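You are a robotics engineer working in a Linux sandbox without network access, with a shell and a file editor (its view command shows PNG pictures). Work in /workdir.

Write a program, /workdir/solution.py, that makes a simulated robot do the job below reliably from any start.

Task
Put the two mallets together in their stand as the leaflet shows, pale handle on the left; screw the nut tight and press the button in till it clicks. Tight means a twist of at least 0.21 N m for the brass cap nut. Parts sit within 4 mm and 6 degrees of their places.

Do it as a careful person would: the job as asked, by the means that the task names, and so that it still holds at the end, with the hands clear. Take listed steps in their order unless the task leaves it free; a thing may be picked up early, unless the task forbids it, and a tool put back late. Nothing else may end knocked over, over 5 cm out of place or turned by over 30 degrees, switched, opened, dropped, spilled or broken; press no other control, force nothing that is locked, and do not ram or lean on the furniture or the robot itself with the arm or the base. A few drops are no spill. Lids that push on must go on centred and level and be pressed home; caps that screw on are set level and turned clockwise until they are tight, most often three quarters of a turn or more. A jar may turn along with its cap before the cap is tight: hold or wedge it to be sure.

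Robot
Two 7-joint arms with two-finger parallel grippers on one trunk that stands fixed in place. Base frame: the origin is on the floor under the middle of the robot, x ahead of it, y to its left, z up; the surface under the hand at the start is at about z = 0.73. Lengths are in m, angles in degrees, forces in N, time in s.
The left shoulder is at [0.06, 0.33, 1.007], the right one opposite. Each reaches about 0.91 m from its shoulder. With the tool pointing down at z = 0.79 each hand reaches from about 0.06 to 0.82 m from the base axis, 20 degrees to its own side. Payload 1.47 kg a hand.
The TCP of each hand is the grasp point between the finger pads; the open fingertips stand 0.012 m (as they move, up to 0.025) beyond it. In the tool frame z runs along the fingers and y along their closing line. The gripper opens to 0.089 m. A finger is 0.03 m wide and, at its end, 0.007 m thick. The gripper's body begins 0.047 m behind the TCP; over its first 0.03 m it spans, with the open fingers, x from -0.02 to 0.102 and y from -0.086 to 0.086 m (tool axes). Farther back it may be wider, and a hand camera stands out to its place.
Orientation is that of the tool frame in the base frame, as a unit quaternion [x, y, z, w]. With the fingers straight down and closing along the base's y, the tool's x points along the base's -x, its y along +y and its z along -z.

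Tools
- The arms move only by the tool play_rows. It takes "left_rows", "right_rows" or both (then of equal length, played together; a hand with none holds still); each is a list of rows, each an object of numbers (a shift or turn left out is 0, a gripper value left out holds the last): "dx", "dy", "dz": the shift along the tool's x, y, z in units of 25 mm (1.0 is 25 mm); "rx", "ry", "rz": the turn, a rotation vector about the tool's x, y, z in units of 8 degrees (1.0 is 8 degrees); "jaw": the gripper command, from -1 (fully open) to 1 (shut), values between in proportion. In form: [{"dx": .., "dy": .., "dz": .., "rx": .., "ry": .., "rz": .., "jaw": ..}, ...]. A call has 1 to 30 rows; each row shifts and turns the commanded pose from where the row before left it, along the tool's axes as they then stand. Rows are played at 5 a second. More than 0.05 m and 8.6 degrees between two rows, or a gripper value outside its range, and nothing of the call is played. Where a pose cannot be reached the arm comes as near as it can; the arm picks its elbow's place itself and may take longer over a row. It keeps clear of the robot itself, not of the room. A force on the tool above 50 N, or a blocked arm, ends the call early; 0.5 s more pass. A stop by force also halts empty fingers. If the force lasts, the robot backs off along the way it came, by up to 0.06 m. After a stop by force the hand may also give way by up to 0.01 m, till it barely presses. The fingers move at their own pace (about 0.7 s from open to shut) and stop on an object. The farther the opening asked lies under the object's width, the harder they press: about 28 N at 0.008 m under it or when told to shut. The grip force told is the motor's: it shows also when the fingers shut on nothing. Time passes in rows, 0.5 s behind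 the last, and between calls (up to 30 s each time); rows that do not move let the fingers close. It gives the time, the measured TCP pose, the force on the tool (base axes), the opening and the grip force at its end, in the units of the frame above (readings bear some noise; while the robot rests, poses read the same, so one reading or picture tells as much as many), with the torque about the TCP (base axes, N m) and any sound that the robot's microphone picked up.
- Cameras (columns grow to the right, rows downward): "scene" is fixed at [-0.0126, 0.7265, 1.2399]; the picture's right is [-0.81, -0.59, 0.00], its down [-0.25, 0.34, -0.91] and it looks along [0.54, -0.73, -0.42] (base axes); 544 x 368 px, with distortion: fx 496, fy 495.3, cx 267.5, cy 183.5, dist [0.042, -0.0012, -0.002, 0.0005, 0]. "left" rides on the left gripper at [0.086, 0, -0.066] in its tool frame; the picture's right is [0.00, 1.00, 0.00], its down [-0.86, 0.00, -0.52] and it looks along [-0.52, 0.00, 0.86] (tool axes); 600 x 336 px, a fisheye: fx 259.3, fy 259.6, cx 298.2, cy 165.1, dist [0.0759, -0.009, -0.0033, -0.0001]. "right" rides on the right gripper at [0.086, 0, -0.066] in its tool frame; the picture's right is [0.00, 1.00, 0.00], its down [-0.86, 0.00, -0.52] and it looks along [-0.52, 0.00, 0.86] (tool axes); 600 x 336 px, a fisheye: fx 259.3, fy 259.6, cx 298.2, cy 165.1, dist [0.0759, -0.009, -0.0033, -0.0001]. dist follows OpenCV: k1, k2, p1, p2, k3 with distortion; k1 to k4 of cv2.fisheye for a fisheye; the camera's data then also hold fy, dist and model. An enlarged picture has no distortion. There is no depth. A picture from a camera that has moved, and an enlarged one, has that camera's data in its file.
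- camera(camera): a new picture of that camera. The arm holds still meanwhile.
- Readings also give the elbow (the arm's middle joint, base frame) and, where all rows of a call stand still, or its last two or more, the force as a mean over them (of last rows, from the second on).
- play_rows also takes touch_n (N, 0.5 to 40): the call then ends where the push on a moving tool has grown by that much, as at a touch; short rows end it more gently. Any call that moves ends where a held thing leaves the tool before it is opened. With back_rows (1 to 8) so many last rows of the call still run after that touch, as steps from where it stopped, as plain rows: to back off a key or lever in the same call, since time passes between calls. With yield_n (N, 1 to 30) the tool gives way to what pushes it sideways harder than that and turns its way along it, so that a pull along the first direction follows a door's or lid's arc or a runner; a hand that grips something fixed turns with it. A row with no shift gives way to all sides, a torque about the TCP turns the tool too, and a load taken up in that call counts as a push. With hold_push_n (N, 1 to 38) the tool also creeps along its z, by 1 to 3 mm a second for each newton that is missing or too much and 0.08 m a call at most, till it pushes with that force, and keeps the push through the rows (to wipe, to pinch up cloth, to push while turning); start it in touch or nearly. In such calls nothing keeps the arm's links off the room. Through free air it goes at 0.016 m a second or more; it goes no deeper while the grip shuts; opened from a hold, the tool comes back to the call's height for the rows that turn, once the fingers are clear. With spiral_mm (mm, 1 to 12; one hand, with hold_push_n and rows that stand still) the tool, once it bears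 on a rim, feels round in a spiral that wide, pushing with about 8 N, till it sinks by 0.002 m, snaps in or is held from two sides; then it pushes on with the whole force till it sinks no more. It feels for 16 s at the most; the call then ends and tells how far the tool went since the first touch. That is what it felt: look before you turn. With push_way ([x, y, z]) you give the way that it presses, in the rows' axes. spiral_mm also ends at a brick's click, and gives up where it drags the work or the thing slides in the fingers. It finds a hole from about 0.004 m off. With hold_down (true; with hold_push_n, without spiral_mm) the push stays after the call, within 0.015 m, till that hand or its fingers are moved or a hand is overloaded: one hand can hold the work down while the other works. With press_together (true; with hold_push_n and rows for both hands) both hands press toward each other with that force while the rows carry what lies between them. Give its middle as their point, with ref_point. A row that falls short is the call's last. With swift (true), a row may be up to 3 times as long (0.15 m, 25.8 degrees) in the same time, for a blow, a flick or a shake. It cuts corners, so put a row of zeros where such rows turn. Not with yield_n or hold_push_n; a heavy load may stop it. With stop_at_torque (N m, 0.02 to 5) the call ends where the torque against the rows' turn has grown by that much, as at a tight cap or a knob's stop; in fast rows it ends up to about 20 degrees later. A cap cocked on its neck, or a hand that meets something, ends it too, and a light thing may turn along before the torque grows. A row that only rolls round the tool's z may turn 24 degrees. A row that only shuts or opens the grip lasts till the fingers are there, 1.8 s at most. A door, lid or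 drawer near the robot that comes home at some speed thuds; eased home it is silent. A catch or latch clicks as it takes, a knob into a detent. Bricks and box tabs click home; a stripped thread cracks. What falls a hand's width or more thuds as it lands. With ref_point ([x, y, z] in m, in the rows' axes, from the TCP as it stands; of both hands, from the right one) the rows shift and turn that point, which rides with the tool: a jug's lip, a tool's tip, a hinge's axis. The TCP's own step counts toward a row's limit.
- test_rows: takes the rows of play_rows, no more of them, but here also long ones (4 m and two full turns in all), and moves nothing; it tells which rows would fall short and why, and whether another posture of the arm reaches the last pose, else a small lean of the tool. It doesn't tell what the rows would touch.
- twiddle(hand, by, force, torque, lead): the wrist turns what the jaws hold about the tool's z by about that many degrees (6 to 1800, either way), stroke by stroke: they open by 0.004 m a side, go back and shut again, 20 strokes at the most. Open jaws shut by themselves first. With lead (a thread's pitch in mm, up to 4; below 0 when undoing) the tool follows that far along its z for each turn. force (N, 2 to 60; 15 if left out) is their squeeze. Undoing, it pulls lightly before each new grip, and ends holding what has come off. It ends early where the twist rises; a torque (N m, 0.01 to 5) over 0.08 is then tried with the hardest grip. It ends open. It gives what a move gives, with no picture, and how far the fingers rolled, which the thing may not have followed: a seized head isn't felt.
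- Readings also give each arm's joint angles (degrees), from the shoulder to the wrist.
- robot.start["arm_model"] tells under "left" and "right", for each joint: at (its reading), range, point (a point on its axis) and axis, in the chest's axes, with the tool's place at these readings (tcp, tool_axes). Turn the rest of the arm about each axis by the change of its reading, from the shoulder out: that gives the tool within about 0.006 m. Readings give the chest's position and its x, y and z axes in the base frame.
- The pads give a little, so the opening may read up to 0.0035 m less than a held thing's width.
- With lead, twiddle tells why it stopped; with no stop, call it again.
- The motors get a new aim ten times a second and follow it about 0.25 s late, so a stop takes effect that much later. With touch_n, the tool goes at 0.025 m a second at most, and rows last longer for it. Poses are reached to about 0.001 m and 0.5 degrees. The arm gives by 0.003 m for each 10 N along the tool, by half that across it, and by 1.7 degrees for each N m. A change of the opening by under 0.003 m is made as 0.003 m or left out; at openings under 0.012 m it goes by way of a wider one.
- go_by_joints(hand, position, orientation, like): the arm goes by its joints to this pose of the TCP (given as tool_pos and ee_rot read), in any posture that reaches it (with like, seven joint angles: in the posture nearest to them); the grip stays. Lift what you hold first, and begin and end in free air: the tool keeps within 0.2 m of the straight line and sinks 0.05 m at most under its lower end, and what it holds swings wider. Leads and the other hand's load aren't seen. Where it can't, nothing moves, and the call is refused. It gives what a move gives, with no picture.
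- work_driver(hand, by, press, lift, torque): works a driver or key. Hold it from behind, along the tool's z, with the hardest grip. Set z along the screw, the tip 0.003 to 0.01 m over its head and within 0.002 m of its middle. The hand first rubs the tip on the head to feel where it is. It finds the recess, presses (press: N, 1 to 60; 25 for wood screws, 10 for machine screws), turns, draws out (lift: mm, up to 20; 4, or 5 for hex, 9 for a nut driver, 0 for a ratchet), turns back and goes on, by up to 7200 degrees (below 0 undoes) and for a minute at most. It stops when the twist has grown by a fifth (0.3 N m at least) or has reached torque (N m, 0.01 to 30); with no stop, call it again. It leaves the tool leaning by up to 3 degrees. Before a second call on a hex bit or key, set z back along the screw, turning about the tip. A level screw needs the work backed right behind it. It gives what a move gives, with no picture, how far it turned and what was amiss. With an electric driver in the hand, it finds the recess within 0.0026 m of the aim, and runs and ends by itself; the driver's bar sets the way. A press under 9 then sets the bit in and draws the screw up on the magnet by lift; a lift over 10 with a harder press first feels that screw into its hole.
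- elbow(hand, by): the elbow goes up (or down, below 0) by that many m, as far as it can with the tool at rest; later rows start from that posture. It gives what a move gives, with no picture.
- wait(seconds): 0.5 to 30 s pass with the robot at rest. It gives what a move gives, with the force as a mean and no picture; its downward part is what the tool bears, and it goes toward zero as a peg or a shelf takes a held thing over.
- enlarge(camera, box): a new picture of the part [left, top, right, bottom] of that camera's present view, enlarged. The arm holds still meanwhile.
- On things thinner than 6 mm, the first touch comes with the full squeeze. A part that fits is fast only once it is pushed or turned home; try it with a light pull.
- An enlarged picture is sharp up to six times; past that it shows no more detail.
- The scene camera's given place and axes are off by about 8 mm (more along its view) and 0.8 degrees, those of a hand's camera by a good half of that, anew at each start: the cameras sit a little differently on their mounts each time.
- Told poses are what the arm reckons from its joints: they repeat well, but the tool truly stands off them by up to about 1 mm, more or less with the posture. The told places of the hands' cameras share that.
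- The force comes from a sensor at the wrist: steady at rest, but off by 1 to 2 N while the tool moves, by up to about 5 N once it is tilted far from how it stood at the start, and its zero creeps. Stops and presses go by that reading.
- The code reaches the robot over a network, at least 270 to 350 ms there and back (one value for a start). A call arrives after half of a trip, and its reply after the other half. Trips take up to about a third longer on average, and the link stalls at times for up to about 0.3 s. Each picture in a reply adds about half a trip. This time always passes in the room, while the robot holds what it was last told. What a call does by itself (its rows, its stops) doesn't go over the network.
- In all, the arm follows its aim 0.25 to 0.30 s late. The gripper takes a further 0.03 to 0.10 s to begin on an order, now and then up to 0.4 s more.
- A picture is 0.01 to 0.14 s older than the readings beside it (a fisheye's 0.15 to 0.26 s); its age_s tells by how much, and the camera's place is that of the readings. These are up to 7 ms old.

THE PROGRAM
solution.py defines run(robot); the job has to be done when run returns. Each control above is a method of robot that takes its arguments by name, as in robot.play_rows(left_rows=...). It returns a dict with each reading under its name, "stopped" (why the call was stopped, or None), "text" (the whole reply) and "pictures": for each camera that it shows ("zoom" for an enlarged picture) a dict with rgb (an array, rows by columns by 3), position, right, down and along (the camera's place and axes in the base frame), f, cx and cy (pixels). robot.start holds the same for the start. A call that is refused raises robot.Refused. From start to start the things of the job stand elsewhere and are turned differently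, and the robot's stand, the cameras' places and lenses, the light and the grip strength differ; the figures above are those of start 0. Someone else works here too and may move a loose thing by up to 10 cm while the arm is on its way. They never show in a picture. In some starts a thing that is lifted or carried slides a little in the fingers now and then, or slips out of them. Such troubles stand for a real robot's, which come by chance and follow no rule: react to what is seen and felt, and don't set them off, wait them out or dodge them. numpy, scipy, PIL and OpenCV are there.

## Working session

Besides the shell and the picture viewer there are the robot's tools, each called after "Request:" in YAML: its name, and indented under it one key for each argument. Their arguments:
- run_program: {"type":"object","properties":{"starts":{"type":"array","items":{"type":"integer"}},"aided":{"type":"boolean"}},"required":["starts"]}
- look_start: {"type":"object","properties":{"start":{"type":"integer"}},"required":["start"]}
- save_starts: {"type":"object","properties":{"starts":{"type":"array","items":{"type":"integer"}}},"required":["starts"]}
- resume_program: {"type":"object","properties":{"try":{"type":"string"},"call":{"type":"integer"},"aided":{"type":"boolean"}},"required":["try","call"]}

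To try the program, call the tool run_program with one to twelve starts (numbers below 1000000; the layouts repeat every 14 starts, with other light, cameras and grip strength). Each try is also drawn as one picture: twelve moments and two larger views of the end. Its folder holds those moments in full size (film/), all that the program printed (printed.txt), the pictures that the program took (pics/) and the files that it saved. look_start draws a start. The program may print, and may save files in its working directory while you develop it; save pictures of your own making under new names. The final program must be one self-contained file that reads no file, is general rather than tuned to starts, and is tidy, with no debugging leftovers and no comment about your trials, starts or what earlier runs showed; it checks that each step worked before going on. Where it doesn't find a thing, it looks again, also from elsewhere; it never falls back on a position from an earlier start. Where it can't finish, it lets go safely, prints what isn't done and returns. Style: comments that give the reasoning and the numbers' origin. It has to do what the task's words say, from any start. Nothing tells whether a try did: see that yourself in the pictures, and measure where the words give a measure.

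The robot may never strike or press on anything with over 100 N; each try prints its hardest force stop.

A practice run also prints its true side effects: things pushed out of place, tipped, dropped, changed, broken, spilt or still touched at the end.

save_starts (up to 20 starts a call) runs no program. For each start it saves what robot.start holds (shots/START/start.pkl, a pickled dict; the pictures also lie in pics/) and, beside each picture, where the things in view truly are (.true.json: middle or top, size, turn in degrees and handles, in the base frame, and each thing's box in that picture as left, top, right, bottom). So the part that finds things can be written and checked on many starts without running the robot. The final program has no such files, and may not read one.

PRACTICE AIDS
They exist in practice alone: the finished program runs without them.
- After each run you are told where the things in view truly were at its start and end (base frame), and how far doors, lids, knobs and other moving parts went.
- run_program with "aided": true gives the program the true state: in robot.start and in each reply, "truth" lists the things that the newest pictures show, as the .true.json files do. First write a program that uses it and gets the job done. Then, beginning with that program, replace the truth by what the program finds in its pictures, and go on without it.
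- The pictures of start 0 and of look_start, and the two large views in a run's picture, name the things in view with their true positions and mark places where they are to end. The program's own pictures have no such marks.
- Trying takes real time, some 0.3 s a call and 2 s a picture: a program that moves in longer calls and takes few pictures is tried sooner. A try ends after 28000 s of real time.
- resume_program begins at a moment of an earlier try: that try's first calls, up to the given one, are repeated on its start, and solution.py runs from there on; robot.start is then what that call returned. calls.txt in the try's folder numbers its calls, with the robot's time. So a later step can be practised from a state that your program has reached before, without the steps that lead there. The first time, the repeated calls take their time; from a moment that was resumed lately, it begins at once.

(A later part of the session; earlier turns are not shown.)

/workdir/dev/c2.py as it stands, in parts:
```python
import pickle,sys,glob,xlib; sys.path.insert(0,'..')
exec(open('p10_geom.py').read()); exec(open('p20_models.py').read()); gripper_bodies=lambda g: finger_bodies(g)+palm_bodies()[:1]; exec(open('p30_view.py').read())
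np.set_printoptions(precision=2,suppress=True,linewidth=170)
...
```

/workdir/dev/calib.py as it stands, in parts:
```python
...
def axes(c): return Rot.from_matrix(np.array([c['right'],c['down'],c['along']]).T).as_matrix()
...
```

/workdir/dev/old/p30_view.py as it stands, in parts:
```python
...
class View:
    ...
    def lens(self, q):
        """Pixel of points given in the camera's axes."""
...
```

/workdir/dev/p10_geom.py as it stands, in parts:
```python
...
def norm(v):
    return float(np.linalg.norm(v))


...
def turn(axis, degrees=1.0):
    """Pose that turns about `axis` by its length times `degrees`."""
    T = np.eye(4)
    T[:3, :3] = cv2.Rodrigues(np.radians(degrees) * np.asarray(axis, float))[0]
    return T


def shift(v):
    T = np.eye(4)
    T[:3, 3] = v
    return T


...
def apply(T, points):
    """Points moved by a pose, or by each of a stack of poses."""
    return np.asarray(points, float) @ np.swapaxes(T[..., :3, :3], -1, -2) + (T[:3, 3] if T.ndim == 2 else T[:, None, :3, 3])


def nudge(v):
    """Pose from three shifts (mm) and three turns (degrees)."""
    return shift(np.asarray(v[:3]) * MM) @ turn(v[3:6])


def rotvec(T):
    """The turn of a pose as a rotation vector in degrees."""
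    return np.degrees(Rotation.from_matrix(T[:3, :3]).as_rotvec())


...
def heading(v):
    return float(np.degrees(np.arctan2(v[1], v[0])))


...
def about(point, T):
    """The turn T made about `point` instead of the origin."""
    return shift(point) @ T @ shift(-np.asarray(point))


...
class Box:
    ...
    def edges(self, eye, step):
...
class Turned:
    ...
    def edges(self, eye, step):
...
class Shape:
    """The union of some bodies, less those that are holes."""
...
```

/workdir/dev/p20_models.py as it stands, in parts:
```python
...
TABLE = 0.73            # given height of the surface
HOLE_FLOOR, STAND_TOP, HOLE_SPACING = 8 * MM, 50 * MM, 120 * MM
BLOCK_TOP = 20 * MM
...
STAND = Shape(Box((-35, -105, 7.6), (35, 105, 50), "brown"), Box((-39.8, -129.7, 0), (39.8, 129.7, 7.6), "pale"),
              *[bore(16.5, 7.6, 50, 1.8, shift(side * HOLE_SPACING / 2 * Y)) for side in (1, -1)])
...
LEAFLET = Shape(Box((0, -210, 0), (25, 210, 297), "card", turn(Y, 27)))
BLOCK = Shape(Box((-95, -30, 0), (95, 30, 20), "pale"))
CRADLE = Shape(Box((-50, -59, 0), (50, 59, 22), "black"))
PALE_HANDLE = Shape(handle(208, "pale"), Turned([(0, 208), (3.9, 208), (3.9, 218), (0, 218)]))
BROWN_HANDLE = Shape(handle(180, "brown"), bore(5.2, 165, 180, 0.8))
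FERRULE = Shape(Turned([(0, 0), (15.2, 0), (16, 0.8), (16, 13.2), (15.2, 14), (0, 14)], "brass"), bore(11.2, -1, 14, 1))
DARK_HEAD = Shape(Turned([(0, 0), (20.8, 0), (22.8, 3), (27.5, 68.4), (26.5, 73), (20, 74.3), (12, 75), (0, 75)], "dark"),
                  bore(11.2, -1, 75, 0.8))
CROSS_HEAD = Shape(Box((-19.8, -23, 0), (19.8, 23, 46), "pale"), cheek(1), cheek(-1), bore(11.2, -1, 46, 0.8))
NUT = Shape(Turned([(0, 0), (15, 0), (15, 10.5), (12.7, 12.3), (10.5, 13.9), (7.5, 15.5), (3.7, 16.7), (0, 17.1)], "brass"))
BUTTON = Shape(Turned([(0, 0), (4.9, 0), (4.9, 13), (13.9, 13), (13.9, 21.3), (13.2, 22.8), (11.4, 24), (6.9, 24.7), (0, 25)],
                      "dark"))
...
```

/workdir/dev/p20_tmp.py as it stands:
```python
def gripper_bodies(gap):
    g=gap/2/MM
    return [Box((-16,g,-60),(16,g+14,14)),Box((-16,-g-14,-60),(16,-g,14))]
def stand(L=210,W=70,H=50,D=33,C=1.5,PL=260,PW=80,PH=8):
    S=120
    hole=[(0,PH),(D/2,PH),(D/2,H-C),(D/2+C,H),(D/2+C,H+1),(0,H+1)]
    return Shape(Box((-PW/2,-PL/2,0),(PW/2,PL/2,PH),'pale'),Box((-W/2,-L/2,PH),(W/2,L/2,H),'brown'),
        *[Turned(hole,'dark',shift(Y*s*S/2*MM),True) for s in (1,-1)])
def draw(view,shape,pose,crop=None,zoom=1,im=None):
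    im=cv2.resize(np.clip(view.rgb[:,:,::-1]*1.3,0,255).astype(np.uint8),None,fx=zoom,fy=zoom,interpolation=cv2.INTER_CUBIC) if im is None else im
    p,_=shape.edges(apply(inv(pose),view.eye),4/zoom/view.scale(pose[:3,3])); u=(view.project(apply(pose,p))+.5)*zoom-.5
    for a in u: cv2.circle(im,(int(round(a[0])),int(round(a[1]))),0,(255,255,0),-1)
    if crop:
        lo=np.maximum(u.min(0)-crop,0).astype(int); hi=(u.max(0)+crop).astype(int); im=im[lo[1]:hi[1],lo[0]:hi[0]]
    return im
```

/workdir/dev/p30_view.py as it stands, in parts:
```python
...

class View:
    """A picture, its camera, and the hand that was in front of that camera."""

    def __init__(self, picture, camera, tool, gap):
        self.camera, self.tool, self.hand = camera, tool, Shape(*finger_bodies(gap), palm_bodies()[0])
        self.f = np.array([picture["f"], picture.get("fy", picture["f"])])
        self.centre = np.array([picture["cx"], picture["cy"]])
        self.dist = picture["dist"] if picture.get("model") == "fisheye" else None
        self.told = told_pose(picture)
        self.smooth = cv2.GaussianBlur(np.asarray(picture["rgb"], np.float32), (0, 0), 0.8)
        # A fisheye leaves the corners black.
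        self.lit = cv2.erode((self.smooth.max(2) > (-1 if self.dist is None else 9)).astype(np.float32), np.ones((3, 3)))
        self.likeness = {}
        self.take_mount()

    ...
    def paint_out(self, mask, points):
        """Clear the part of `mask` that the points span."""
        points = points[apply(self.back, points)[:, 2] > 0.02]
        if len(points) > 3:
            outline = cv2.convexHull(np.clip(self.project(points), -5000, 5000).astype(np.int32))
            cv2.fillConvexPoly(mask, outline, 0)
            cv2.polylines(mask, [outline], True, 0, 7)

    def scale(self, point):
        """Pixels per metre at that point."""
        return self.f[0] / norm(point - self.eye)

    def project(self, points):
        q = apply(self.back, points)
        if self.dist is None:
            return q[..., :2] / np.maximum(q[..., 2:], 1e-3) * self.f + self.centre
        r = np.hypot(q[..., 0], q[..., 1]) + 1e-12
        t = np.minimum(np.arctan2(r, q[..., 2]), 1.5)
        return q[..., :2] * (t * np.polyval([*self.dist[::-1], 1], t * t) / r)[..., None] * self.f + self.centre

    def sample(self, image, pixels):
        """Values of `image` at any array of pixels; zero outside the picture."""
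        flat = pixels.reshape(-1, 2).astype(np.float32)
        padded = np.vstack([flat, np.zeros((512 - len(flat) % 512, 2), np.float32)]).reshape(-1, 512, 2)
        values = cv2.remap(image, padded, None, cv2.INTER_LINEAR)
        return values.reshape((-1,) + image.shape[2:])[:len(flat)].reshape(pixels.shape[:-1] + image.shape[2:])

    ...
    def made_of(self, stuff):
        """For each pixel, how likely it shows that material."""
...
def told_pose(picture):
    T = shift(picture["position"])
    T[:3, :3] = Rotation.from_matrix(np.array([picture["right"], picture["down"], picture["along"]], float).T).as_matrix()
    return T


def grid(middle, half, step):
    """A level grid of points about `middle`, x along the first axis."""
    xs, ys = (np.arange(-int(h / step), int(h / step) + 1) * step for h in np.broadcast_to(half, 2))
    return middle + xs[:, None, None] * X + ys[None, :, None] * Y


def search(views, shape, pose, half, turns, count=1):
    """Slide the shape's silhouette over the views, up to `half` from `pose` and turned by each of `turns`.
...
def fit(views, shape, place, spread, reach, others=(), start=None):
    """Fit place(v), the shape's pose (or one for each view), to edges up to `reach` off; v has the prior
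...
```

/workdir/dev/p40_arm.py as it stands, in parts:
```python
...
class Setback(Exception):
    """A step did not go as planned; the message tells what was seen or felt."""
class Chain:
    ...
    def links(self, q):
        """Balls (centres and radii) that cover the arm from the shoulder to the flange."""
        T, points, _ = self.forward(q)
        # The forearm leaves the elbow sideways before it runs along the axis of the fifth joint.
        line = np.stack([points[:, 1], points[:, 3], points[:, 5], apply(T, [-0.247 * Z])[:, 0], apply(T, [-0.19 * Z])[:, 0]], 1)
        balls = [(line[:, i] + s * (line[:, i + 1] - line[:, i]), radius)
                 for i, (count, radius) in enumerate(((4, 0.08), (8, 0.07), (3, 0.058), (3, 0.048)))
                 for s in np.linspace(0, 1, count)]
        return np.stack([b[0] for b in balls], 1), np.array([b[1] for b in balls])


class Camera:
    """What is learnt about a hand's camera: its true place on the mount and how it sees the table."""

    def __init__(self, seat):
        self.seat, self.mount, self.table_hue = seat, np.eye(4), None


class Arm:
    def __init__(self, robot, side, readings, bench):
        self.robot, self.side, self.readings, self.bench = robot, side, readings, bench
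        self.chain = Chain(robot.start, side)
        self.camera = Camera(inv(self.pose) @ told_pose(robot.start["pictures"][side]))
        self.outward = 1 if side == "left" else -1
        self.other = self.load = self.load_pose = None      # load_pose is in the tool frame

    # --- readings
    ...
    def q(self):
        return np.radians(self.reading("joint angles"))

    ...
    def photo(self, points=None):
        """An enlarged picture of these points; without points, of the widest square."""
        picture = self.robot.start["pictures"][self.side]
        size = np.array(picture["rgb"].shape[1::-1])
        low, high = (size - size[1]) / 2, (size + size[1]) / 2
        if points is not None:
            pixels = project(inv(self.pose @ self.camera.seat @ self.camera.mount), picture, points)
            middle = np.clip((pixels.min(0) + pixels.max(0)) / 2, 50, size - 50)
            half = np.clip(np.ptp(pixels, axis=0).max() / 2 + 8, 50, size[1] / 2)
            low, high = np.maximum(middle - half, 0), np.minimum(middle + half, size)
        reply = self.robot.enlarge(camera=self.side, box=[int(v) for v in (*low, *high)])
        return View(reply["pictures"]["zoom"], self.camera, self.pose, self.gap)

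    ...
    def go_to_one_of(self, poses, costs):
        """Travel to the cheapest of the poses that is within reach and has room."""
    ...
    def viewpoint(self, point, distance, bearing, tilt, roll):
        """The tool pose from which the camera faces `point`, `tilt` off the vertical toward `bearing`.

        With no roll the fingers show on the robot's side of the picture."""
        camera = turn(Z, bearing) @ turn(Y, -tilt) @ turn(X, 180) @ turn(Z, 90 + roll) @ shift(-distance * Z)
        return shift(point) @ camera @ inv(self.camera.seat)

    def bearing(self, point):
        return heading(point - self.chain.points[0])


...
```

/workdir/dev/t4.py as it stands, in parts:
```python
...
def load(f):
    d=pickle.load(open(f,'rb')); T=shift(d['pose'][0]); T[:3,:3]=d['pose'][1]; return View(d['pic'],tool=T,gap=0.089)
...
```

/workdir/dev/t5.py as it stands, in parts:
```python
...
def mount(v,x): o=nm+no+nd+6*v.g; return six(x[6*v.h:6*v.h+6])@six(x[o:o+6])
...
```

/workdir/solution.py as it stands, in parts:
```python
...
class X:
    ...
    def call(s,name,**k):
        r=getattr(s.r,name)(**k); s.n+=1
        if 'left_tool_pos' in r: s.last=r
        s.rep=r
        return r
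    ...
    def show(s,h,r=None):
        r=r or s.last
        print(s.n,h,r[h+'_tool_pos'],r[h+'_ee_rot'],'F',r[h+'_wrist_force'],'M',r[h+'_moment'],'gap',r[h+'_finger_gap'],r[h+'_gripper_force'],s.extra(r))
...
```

```bash
cd /workdir/dev; python3 - <<'EOF'
s=open('p30_view.py').read()
s=s.replace('''class View:
    """A picture, its camera, and the hand that was in front of that camera."""
''','''class Lens:
    def __init__(self, picture):
        self.f = np.array([picture["f"], picture.get("fy", picture["f"])])
        self.centre, self.size = np.array([picture["cx"], picture["cy"]]), np.array(picture["rgb"].shape[1::-1])
        self.dist = picture["dist"] if picture.get("model") == "fisheye" else None

    def project(self, q):
        """Pixels of points given in the camera's axes."""
        if self.dist is None:
            return q[..., :2] / np.maximum(q[..., 2:], 1e-3) * self.f + self.centre
        r = np.hypot(q[..., 0], q[..., 1]) + 1e-12
        t = np.minimum(np.arctan2(r, q[..., 2]), 1.5)
        return q[..., :2] * (t * np.polyval([*self.dist[::-1], 1], t * t) / r)[..., None] * self.f + self.centre


class Camera:
    """A hand's camera. `seat` is its told pose on the tool; `mount` and `table_hue` are learnt."""

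    def __init__(self, picture, tool):
        self.lens, self.seat = Lens(picture), inv(tool) @ told_pose(picture)
        self.mount, self.table_hue = np.eye(4), None


class View:
    """A picture, its camera, and the hand that was in front of that camera."""
''')
s=s.replace('''        self.f = np.array([picture["f"], picture.get("fy", picture["f"])])
        self.centre = np.array([picture["cx"], picture["cy"]])
        self.dist = picture["dist"] if picture.get("model") == "fisheye" else None
        self.told = told_pose(picture)
''','''        self.lens, self.told = Lens(picture), told_pose(picture)
''').replace("(-1 if self.dist is None else 9)","(-1 if self.lens.dist is None else 9)").replace("return self.f[0] / norm(point - self.eye)","return self.lens.f[0] / norm(point - self.eye)")
a=s.index('''        q = apply(self.back, points)
        if self.dist is None:'''); b=s.index('    def sample(self')
s=s[:a]+'        return self.lens.project(apply(self.back, points))\n\n'+s[b:]
open('p30_view.py','w').write(s)
s=open('p40_arm.py').read()
a=s.index('class Camera:'); b=s.index('class Arm:'); s=s[:a]+s[b:]
s=s.replace('Camera(inv(self.pose) @ told_pose(robot.start["pictures"][side]))','Camera(robot.start["pictures"][side], self.pose)')
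s=s.replace('''        picture = self.robot.start["pictures"][self.side]
        size = np.array(picture["rgb"].shape[1::-1])
''','''        size = self.camera.lens.size
''').replace("project(inv(self.pose @ self.camera.seat @ self.camera.mount), picture, points)","self.camera.lens.project(apply(inv(self.pose @ self.camera.seat @ self.camera.mount), points))")
s=s.replace("        # The forearm leaves the elbow sideways before it runs along the axis of the fifth joint.\n","")
open('p40_arm.py','w').write(s)
EOF
cat > p50_bench.py <<'EOF'


# ---------------------------------------------------------------------------
# The things on the bench: finding them, and keeping clear of them
# ---------------------------------------------------------------------------
def resting(shape, tilt=0.0, floor=0.0):
    """The pose of a shape tipped by `tilt`, over the origin, on a floor that high above the table."""
    T = turn(Y, tilt) @ shift(-shape.middle)
    return shift((TABLE + floor - apply(T, shape.hull)[:, 2].min()) * Z) @ T


class Thing:
    """`rests` are the poses in which it is looked for. It looks the same after a turn by `period` about its z
    (0: after any). The hand keeps `berth` off it, and likes to keep more."""

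    def __init__(self, name, shape, rests, period=0, berth=2 * MM, mark=None):
        self.name, self.shape, self.rests, self.period, self.berth = name, shape, rests, period, berth
        self.mark, self.pose = mark or shape, None

    @property
    def middle(self):
        return apply(self.pose, self.shape.middle)

    def points(self):
        return apply(self.pose, self.shape.hull)

    def distance(self, points):
        return self.shape.distance(apply(inv(self.pose), points))

    def turns_matter(self, pose):
        return bool(self.period) or abs(pose[2, 2]) < 0.95


class Bench:
    # What the cameras search: the part of the table that the arms can reach.
    MIDDLE, HALF = np.array([0.64, 0.0, TABLE]), np.array([0.27, 0.58])
    CELL = 8 * MM

    def __init__(self):
        def on_block(shape):
            return [resting(shape, 0, BLOCK_TOP), resting(shape)]

        def in_cradle(shape):
            return [resting(shape, 90, 11.5 * MM), resting(shape, 90)]

        self.stand = Thing("stand", STAND, [resting(STAND)], 180)
        # The leaflet is found by its lowest 50 mm, which look alike from anywhere; it is light, so keep well off.
        self.leaflet = Thing("leaflet", LEAFLET, [shift(TABLE * Z)], 360, 6 * MM, LEAFLET_FOOT)
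        self.block = Thing("fittings block", BLOCK, [resting(BLOCK)], 180)
        self.cradle = Thing("cradle", CRADLE, [resting(CRADLE)], 180)
        self.pale = Thing("pale handle", PALE_HANDLE, in_cradle(PALE_HANDLE))
        self.brown = Thing("brown handle", BROWN_HANDLE, in_cradle(BROWN_HANDLE))
        self.cross = Thing("cross head", CROSS_HEAD, [resting(CROSS_HEAD)], 180)
        self.head = Thing("dark head", DARK_HEAD, [resting(DARK_HEAD)])
        self.ferrules = [Thing(f"{which} ferrule", FERRULE, on_block(FERRULE)) for which in ("first", "second")]
        self.nut = Thing("cap nut", NUT, on_block(NUT))
        self.button = Thing("button", BUTTON, [resting(BUTTON)])
        self.parts = [self.pale, self.brown, self.cross, self.head, *self.ferrules, self.nut, self.button]
        self.things = [self.stand, self.leaflet, self.block, self.cradle, *self.parts]
        # Until the table has been seen, anything up to 0.12 m high may be on it, and the leaflet at its back.
        cells = grid(self.MIDDLE, self.HALF, self.CELL)
        self.set_clutter(np.where(cells[..., 0] > 0.7, 0.27, 0.12))
        self.bare = np.zeros(cells.shape[:2], bool)

    def known(self, but=()):
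        return [t for t in self.things if t.pose is not None and t not in but]

    # --- room
    def set_clutter(self, heights):
        """Keep the distance to the nearest unnamed thing for each cell of the space over the table."""
        taken = np.pad(heights[..., None] > np.arange(48) * self.CELL, ((10, 10), (10, 10), (0, 0)))
        self.clutter = (ndimage.distance_transform_edt(~taken) - 0.5) * self.CELL if taken.any() else np.ones(taken.shape)
        self.corner = self.MIDDLE - np.r_[(np.array(taken.shape[:2]) - 1) / 2 * self.CELL, 0]

    def room(self, points, radii, ignore=()):
        """For each set of balls: below 0 if one comes too near to something, else up to 1 for ample room."""
        radii = np.broadcast_to(radii, points.shape[:2])
        cell = np.clip(np.round((points - self.corner) / self.CELL).astype(int), 0, np.array(self.clutter.shape) - 1)
        # Fingertips are meant to come within 1.5 mm of the table; from all else 12 mm beyond its berth is ample.
        shares = [(points[..., 2] - radii - TABLE).min(1) / (0.5 * MM) - 1]
        if "clutter" not in ignore:
            shares.append((self.clutter[tuple(np.moveaxis(cell, -1, 0))] - radii).min(1) / (12 * MM))
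        for thing in self.known(ignore):
            gap = np.sqrt(((points - thing.middle) ** 2).sum(2)) - thing.shape.radius - radii
            near = gap < thing.berth + 12 * MM
            gap[near] = thing.distance(points[near]) - radii[near]
            shares.append((gap.min(1) - thing.berth) / (12 * MM))
        worst = np.min(shares, 0)
        return np.where(worst < 0, worst, np.sqrt(np.clip(shares, 0, 1).prod(0)))

    def map_clutter(self, views):
        """Space is empty where a camera sees the table through it. What is left over, named things apart,
        is clutter; that covers whatever else lies about."""
        cells = grid(self.MIDDLE, self.HALF, self.CELL)
        levels = cells[:, :, None] + np.arange(26)[:, None] * self.CELL * Z
        empty, other = np.zeros(levels.shape[:3], bool), np.zeros(cells.shape[:2], bool)
        for view in views:
            unnamed = view.free.copy()
            for thing in self.known():
                view.paint_out(unnamed, thing.points())
            pixels = view.project(levels)
            empty |= view.sample(view.made_of("table") * view.free, pixels) > 0.5
            other |= view.sample(unnamed, pixels[:, :, 0]) > 0.99
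        self.bare = empty[..., 0]
        top = cv2.fillConvexPoly(np.zeros(other.shape, np.uint8), cv2.convexHull(np.argwhere(self.bare)[:, ::-1]), 1)
        foot = ndimage.binary_opening(other & ~self.bare & ndimage.binary_erosion(top, iterations=2), np.ones((2, 2)))
        self.set_clutter(foot * np.cumprod(~empty, 2).sum(2) * self.CELL)

    # --- finding
    def can_be_at(self, thing, pose):
        """A thing is not inside another one, and a raised one has its holder under it."""
        points = apply(pose, thing.shape.hull)
        holders = [t for t in self.known([thing]) if t in (self.block, self.cradle, self.stand)
                   and t.distance(apply(pose, thing.shape.middle) * [1, 1, 0] + (TABLE + 4 * MM) * Z) < 0]
        if points[:, 2].min() > TABLE + 4 * MM and not holders:
            return False
        # The handles lie sunk into the cradle.
        sunk = [self.cradle] if points[:, 2].min() > TABLE + 4 * MM else []
        return all(t.distance(points).min() > -4 * MM for t in self.known([thing, *sunk]))

    def examine(self, thing, views, pose, half=15 * MM):
        """Match the thing near `pose`, by colour and then by edges. Returns its pose and a mark up to 2."""
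        turning = thing.turns_matter(pose)
        score, pose = search(views, thing.mark, pose, half, np.arange(-9, 10, 3) if turning else [0])[0]
        if thing is self.cradle:
            return pose, 2 * score

        def place(v):
            return about(apply(pose, thing.mark.middle), nudge(v)) @ pose

        reach = 10 if thing is self.leaflet else 2.5
        v, support = fit(views, thing.shape, place, (reach, reach, 0.1, 0.05, 0.05, 2 if turning else 0.01), reach * MM,
                         self.known([thing]))
        return place(v), 2 * np.sqrt(max(score, 0) * support)

    def find(self, thing, views, rests=None, middle=MIDDLE, half=HALF, turns=None):
        """The likeliest pose of the thing in an area, and its mark."""
        leads = []
        for rest in rests or thing.rests:
            period = thing.period or 360 * thing.turns_matter(rest)
            leads += search(views, thing.mark, shift(middle * [1, 1, 0]) @ rest, half,
                            np.arange(0, max(period, 1), 12) if turns is None else turns, 8)
        leads = [lead for lead in sorted(leads, key=lambda lead: -lead[0]) if lead[0] > 0.15]
        found = []
        for score, pose in leads:
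            if len(found) < 4 and all(t.distance(apply(pose, thing.mark.middle)) > 0 for t in self.known([thing, self.cradle])):
                poses = [pose]
                if not thing.period and thing.turns_matter(pose):
                    # Coarsely, a lying part looks much the same either way round.
                    poses.append(about(apply(pose, thing.shape.middle), turn(Z, 180)) @ pose)
                found += [f for f in (self.examine(thing, views, T) for T in poses) if self.can_be_at(thing, f[0])]
        return max(found, key=lambda f: f[1], default=(None, 0))

    def calibrate(self, camera, views):
        """Find the camera's true place on its mount from views of the stand. Returns the stand's pose."""
        stand, marks = self.stand.pose, np.array([[0, -0.06, STAND_TOP], [0, 0.06, STAND_TOP]])
        # The mount is off by about 5 mm and 0.5 degrees, the stand stands level on the table,
        # and each told pose is off by some 0.4 mm.
        spread = np.r_[[5] * 3, [0.5] * 3, 10, 10, 0.7, 0.05, 0.05, 3, [0.4] * 3 * len(views)]

        def place(v):
            return [view.pose @ inv(view.told @ nudge(v[:6]) @ shift(v[12 + 3 * i:15 + 3 * i] * MM)) @ stand @ nudge(v[6:12])
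                    for i, view in enumerate(views)]

        seen = [view.project(apply(search([view], STAND, stand, 25 * MM, np.arange(-4, 4.1, 1))[0][1], marks)) for view in views]

        def misfit(v):
            pixels = [view.project(apply(T, marks)) - s for view, T, s in zip(views, place(v), seen)]
            return np.r_[np.ravel(pixels) / 4, v / spread]

        start = least_squares(misfit, np.zeros(len(spread)), loss="soft_l1").x
        v, support = fit(views, STAND, place, spread, 3 * MM, start=start)
        if support < 0.4:
            raise Setback("the stand's edges do not match the pictures")
        camera.mount = nudge(v[:6])
        return stand @ nudge(v[6:12])


def learn_table_hue(view):
    """The commonest hue over the work area is the table's."""
    pixels = view.project(grid(Bench.MIDDLE, Bench.HALF, 4 * MM)).reshape(-1, 2)
    hues = view.sample(view.hue(), pixels)[view.sample(view.free, pixels) > 0.99]
    # It is also the least red thing there, so climb to the peak from that side.
    hue = np.median(hues[hues[:, 0] < np.percentile(hues[:, 0], 25)], 0)
    for _ in range(5):
        hue = hues[np.linalg.norm(hues - hue, axis=1) < 0.05].mean(0)
    view.camera.table_hue = hue


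def overlook(arm, point, height=0.43):
    """A wide picture straight down on a point of the table, or as straight as the arm manages."""
    options = list(itertools.product((0, 10, 20, 30, 40), (height, height - 0.05), (-20, 0, 20)))
    arm.go_to_one_of([arm.viewpoint(point, distance, arm.bearing(point), tilt, roll) for tilt, distance, roll in options],
                     np.array([tilt / 10 + (height - distance) * 10 + abs(roll) / 50 for tilt, distance, roll in options]))
    view = arm.photo()
    if arm.camera.table_hue is None:
        learn_table_hue(view)
    return view


def circle_stand(arm, bench):
    """Pictures of the stand with the camera rolled and leaning various ways: only so do its errors show."""
    point, views = bench.stand.middle, []
    options = list(itertools.product((0.27, 0.32, 0.37), range(-75, 76, 25), range(0, 51, 10), (-30, -15, 0, 15, 30)))
    # The wrist has room for a half turn toward the arm's own side only.
    for side, tilt, roll in ((-50, 30, 0), (0, 10, 90), (50, 35, 170)):
        side, roll = side * arm.outward, roll * arm.outward
        arm.go_to_one_of(
            [arm.viewpoint(point, d, arm.bearing(point) + s, t, roll + r + s) for d, s, t, r in options],
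            np.array([(d - 0.27) * 15 + abs(s - side) / 30 + abs(t - tilt) / 15 + abs(r) / 25 for d, s, t, r in options]))
        views.append(arm.photo(bench.stand.points()))
    return views
EOF
python3 - <<'EOF'
s=open('/workdir/dev/p20_models.py').read()
s=s.replace('''BLOCK = Shape''','''LEAFLET_FOOT = Shape(Box((0, -210, 0), (2, 210, 50), "card", turn(Y, 27)))
BLOCK = Shape''')
open('/workdir/dev/p20_models.py','w').write(s)
EOF
cat > d_rec.py <<'EOF'


import pickle, time
np.set_printoptions(precision=4, suppress=True, linewidth=170)
REC = []
_vi = View.__init__
def _init(self, picture, camera, tool, gap):
    _vi(self, picture, camera, tool, gap); self.n = len(REC)
    REC.append(dict(pic=picture, tool=tool, gap=gap, side=camera.side, mount=camera.mount, hue=camera.table_hue))
View.__init__ = _init
_ai = Arm.__init__
def _init2(self, robot, side, *a):
    _ai(self, robot, side, *a); self.camera.side = side
Arm.__init__ = _init2
EOF
cat > s1.py <<'EOF'
def run(robot):
    bench, readings = Bench(), dict(robot.start)
    left, right = arms = [Arm(robot, side, readings, bench) for side in ("left", "right")]
    left.other, right.other = right, left
    out = {}
    try:
        t0=time.process_time()
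        right.rest(); views = []
        views += [overlook(left, np.array([x, y, TABLE])) for x, y in ((0.57, 0.38), (0.62, 0.12))]
        bench.stand.pose, m = bench.find(bench.stand, views, turns=np.arange(-30, 31, 6)); print('stand', bench.stand.middle, m)
        bench.leaflet.pose, m = bench.find(bench.leaflet, views, turns=np.arange(-24, 25, 4)); print('leaflet', m, bench.leaflet.pose is not None and (bench.leaflet.pose[:3,3], heading(bench.leaflet.pose[:3,0])))
        bench.set_clutter(np.full(bench.bare.shape, 0.1))
        for arm in arms:
            if arm is right: views += [overlook(right, np.array([x, y, TABLE])) for x, y in ((0.57, -0.36), (0.62, -0.1))]
            cv = circle_stand(arm, bench); arm.rest()
            T = bench.calibrate(arm.camera, cv + views[-1:]); print(arm.side, T[:3, 3], heading(T[:3, 0]), arm.camera.mount[:3, 3] * 1000, rotvec(arm.camera.mount), time.process_time()-t0, readings['left_tool_pos'])
    finally:
        pickle.dump(dict(rec=REC, start=robot.start), open('rec.pkl', 'wb'))
EOF
cat > ../mk.sh <<'EOF'
#!/bin/bash
cd /workdir/dev; cat p[0-9][0-9]_*.py "$@" > ../solution.py; python3 -m py_compile ../solution.py
EOF
mv p20_tmp.py old/; cd ..; ./mk.sh d_rec.py s1.py
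cat > dev/fake.py <<'EOF'
import pickle,numpy as np
class Stop(Exception): pass
class Fake:
    class Refused(Exception): pass
    def __init__(s,n,S):
        s.start=pickle.load(open(f'/workdir/shots/{n}/start.pkl','rb')); s.r={k:v for k,v in s.start.items() if k.startswith(('left_','right_'))}; s.log=[]; s.S=S
    def go_by_joints(s,hand,position,orientation,like):
        s.log.append((hand,np.round(position,3),np.round(like))); s.r.update({hand+'_tool_pos':position,hand+'_ee_rot':orientation,hand+'_joint angles':like}); return dict(s.r,stopped=None)
EOF
cat > dev/f1.py <<'EOF'
import sys,time; sys.path.insert(0,'/workdir')
from solution import *
from fake import Fake
t=time.time(); robot=Fake(12,None); bench, readings = Bench(), dict(robot.start)
left, right = arms = [Arm(robot, side, readings, bench) for side in ("left", "right")]
left.other, right.other = right, left; print(time.time()-t,len(left.chain.guesses))
Arm.photo=lambda s,p=None: print('photo',s.side,(s.pose@s.camera.seat)[:3,3],(s.pose@s.camera.seat)[:3,2],heading(s.pose[:3,0]),time.time()-t); left.camera.table_hue=right.camera.table_hue=1
right.rest(); [overlook(left, np.array([x, y, TABLE])) for x, y in ((0.57, 0.38), (0.62, 0.12))]
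bench.stand.pose=shift([.715,.165,.73]); bench.leaflet.pose=shift([.81,.12,.73]); bench.set_clutter(np.full(bench.bare.shape, 0.1))
circle_stand(left,bench); left.rest(); [overlook(right, np.array([x, y, TABLE])) for x, y in ((0.57, -0.36), (0.62, -0.1))]; circle_stand(right,bench); right.rest()
for l in robot.log: print(*l)
EOF
cd dev; python3 f1.py
```

```text
0.8930418491363525 30418
photo left [0.57 0.38 1.16] [ 0. -0. -1.] 5.582240112387986 1.0262835025787354
photo left [0.62 0.12 1.16] [ 0. -0. -1.] -20.57098617797913 1.088193416595459
photo left [0.6561 0.2865 0.9888] [ 0.218 -0.45  -0.866] 7.504704031964637 1.5092206001281738
photo left [0.6695 0.1765 1.0209] [ 0.1684 -0.0424 -0.9848] -110.15451984715374 1.9203884601593018
photo left [0.5743 0.0633 0.9618] [ 0.521   0.3765 -0.766 ] -177.52133234208264 2.2940778732299805
photo right [ 0.57 -0.36  1.16] [ 0. -0. -1.] -3.38199789044856 2.407381057739258
photo right [ 0.62 -0.1   1.16] [ 0. -0. -1.] 22.315559592324565 2.4670767784118652
photo right [0.7081 0.0302 0.9888] [ 0.0255  0.4993 -0.866 ] 15.430280914765468 2.8860583305358887
photo right [0.6776 0.1367 1.0209] [ 0.1385  0.1047 -0.9848] 102.9701404823673 3.262315511703491
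photo right [0.5127 0.1217 0.9286] [ 0.7491  0.1602 -0.6428] -154.50402887320521 3.6393299102783203
right [ 0.36 -0.36  1.06] [ -5. -53.  -2. 149.   1.  64.  -7.]
left [0.531 0.376 1.059] [ -6. -23.   0. 136.   0.  35.   0.]
left [0.583 0.133 1.059] [ 21.  -6.   0. 121.   0.  34.   0.]
left [0.694 0.232 0.996] [  4.  11.  -0. 121. -36.  -3.  31.]
left [0.641 0.247 0.889] [-12.  28.  -0. 122. -72. -40.  63.]
left [0.769 0.401 0.983] [ -6.  24.  -0. 101. -18.  14. -29.]
left [0.696 0.211 0.921] [   0.   36.    0.   79.   35.   68. -121.]
left [0.661 0.095 0.904] [  29.   52.    0.   51.  -21.   89. -145.]
left [0.551 0.272 1.083] [ 12.  -1.  -1. 100. -10.  77. -76.]
left [0.36 0.36 1.06] [ -5. -53.  -2. 149.   1.  64.  -7.]
right [ 0.53  -0.357  1.059] [ -4. -23.   0. 137.  -0.  35.   0.]
right [ 0.583 -0.115  1.059] [ 22.  -5.   0. 119.  -0.  34.   0.]
right [ 0.635 -0.004  0.994] [ 26.  16.   0. 106.  46.  28. -41.]
right [0.679 0.06  0.889] [ 30.  37.   0.  93.  92.  22. -82.]
right [0.696 0.107 0.918] [ 27.  53.   0.  55.  38.  56. -90.]
right [0.611 0.153 0.894] [  46.   50.    0.   60.  -20.   59. -149.]
right [ 0.573 -0.179  1.084] [ 20.  -2.  -1. 105. -10.  62. -78.]
right [ 0.36 -0.36  1.06] [ -5. -53.  -2. 149.   1.  64.  -7.]
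```

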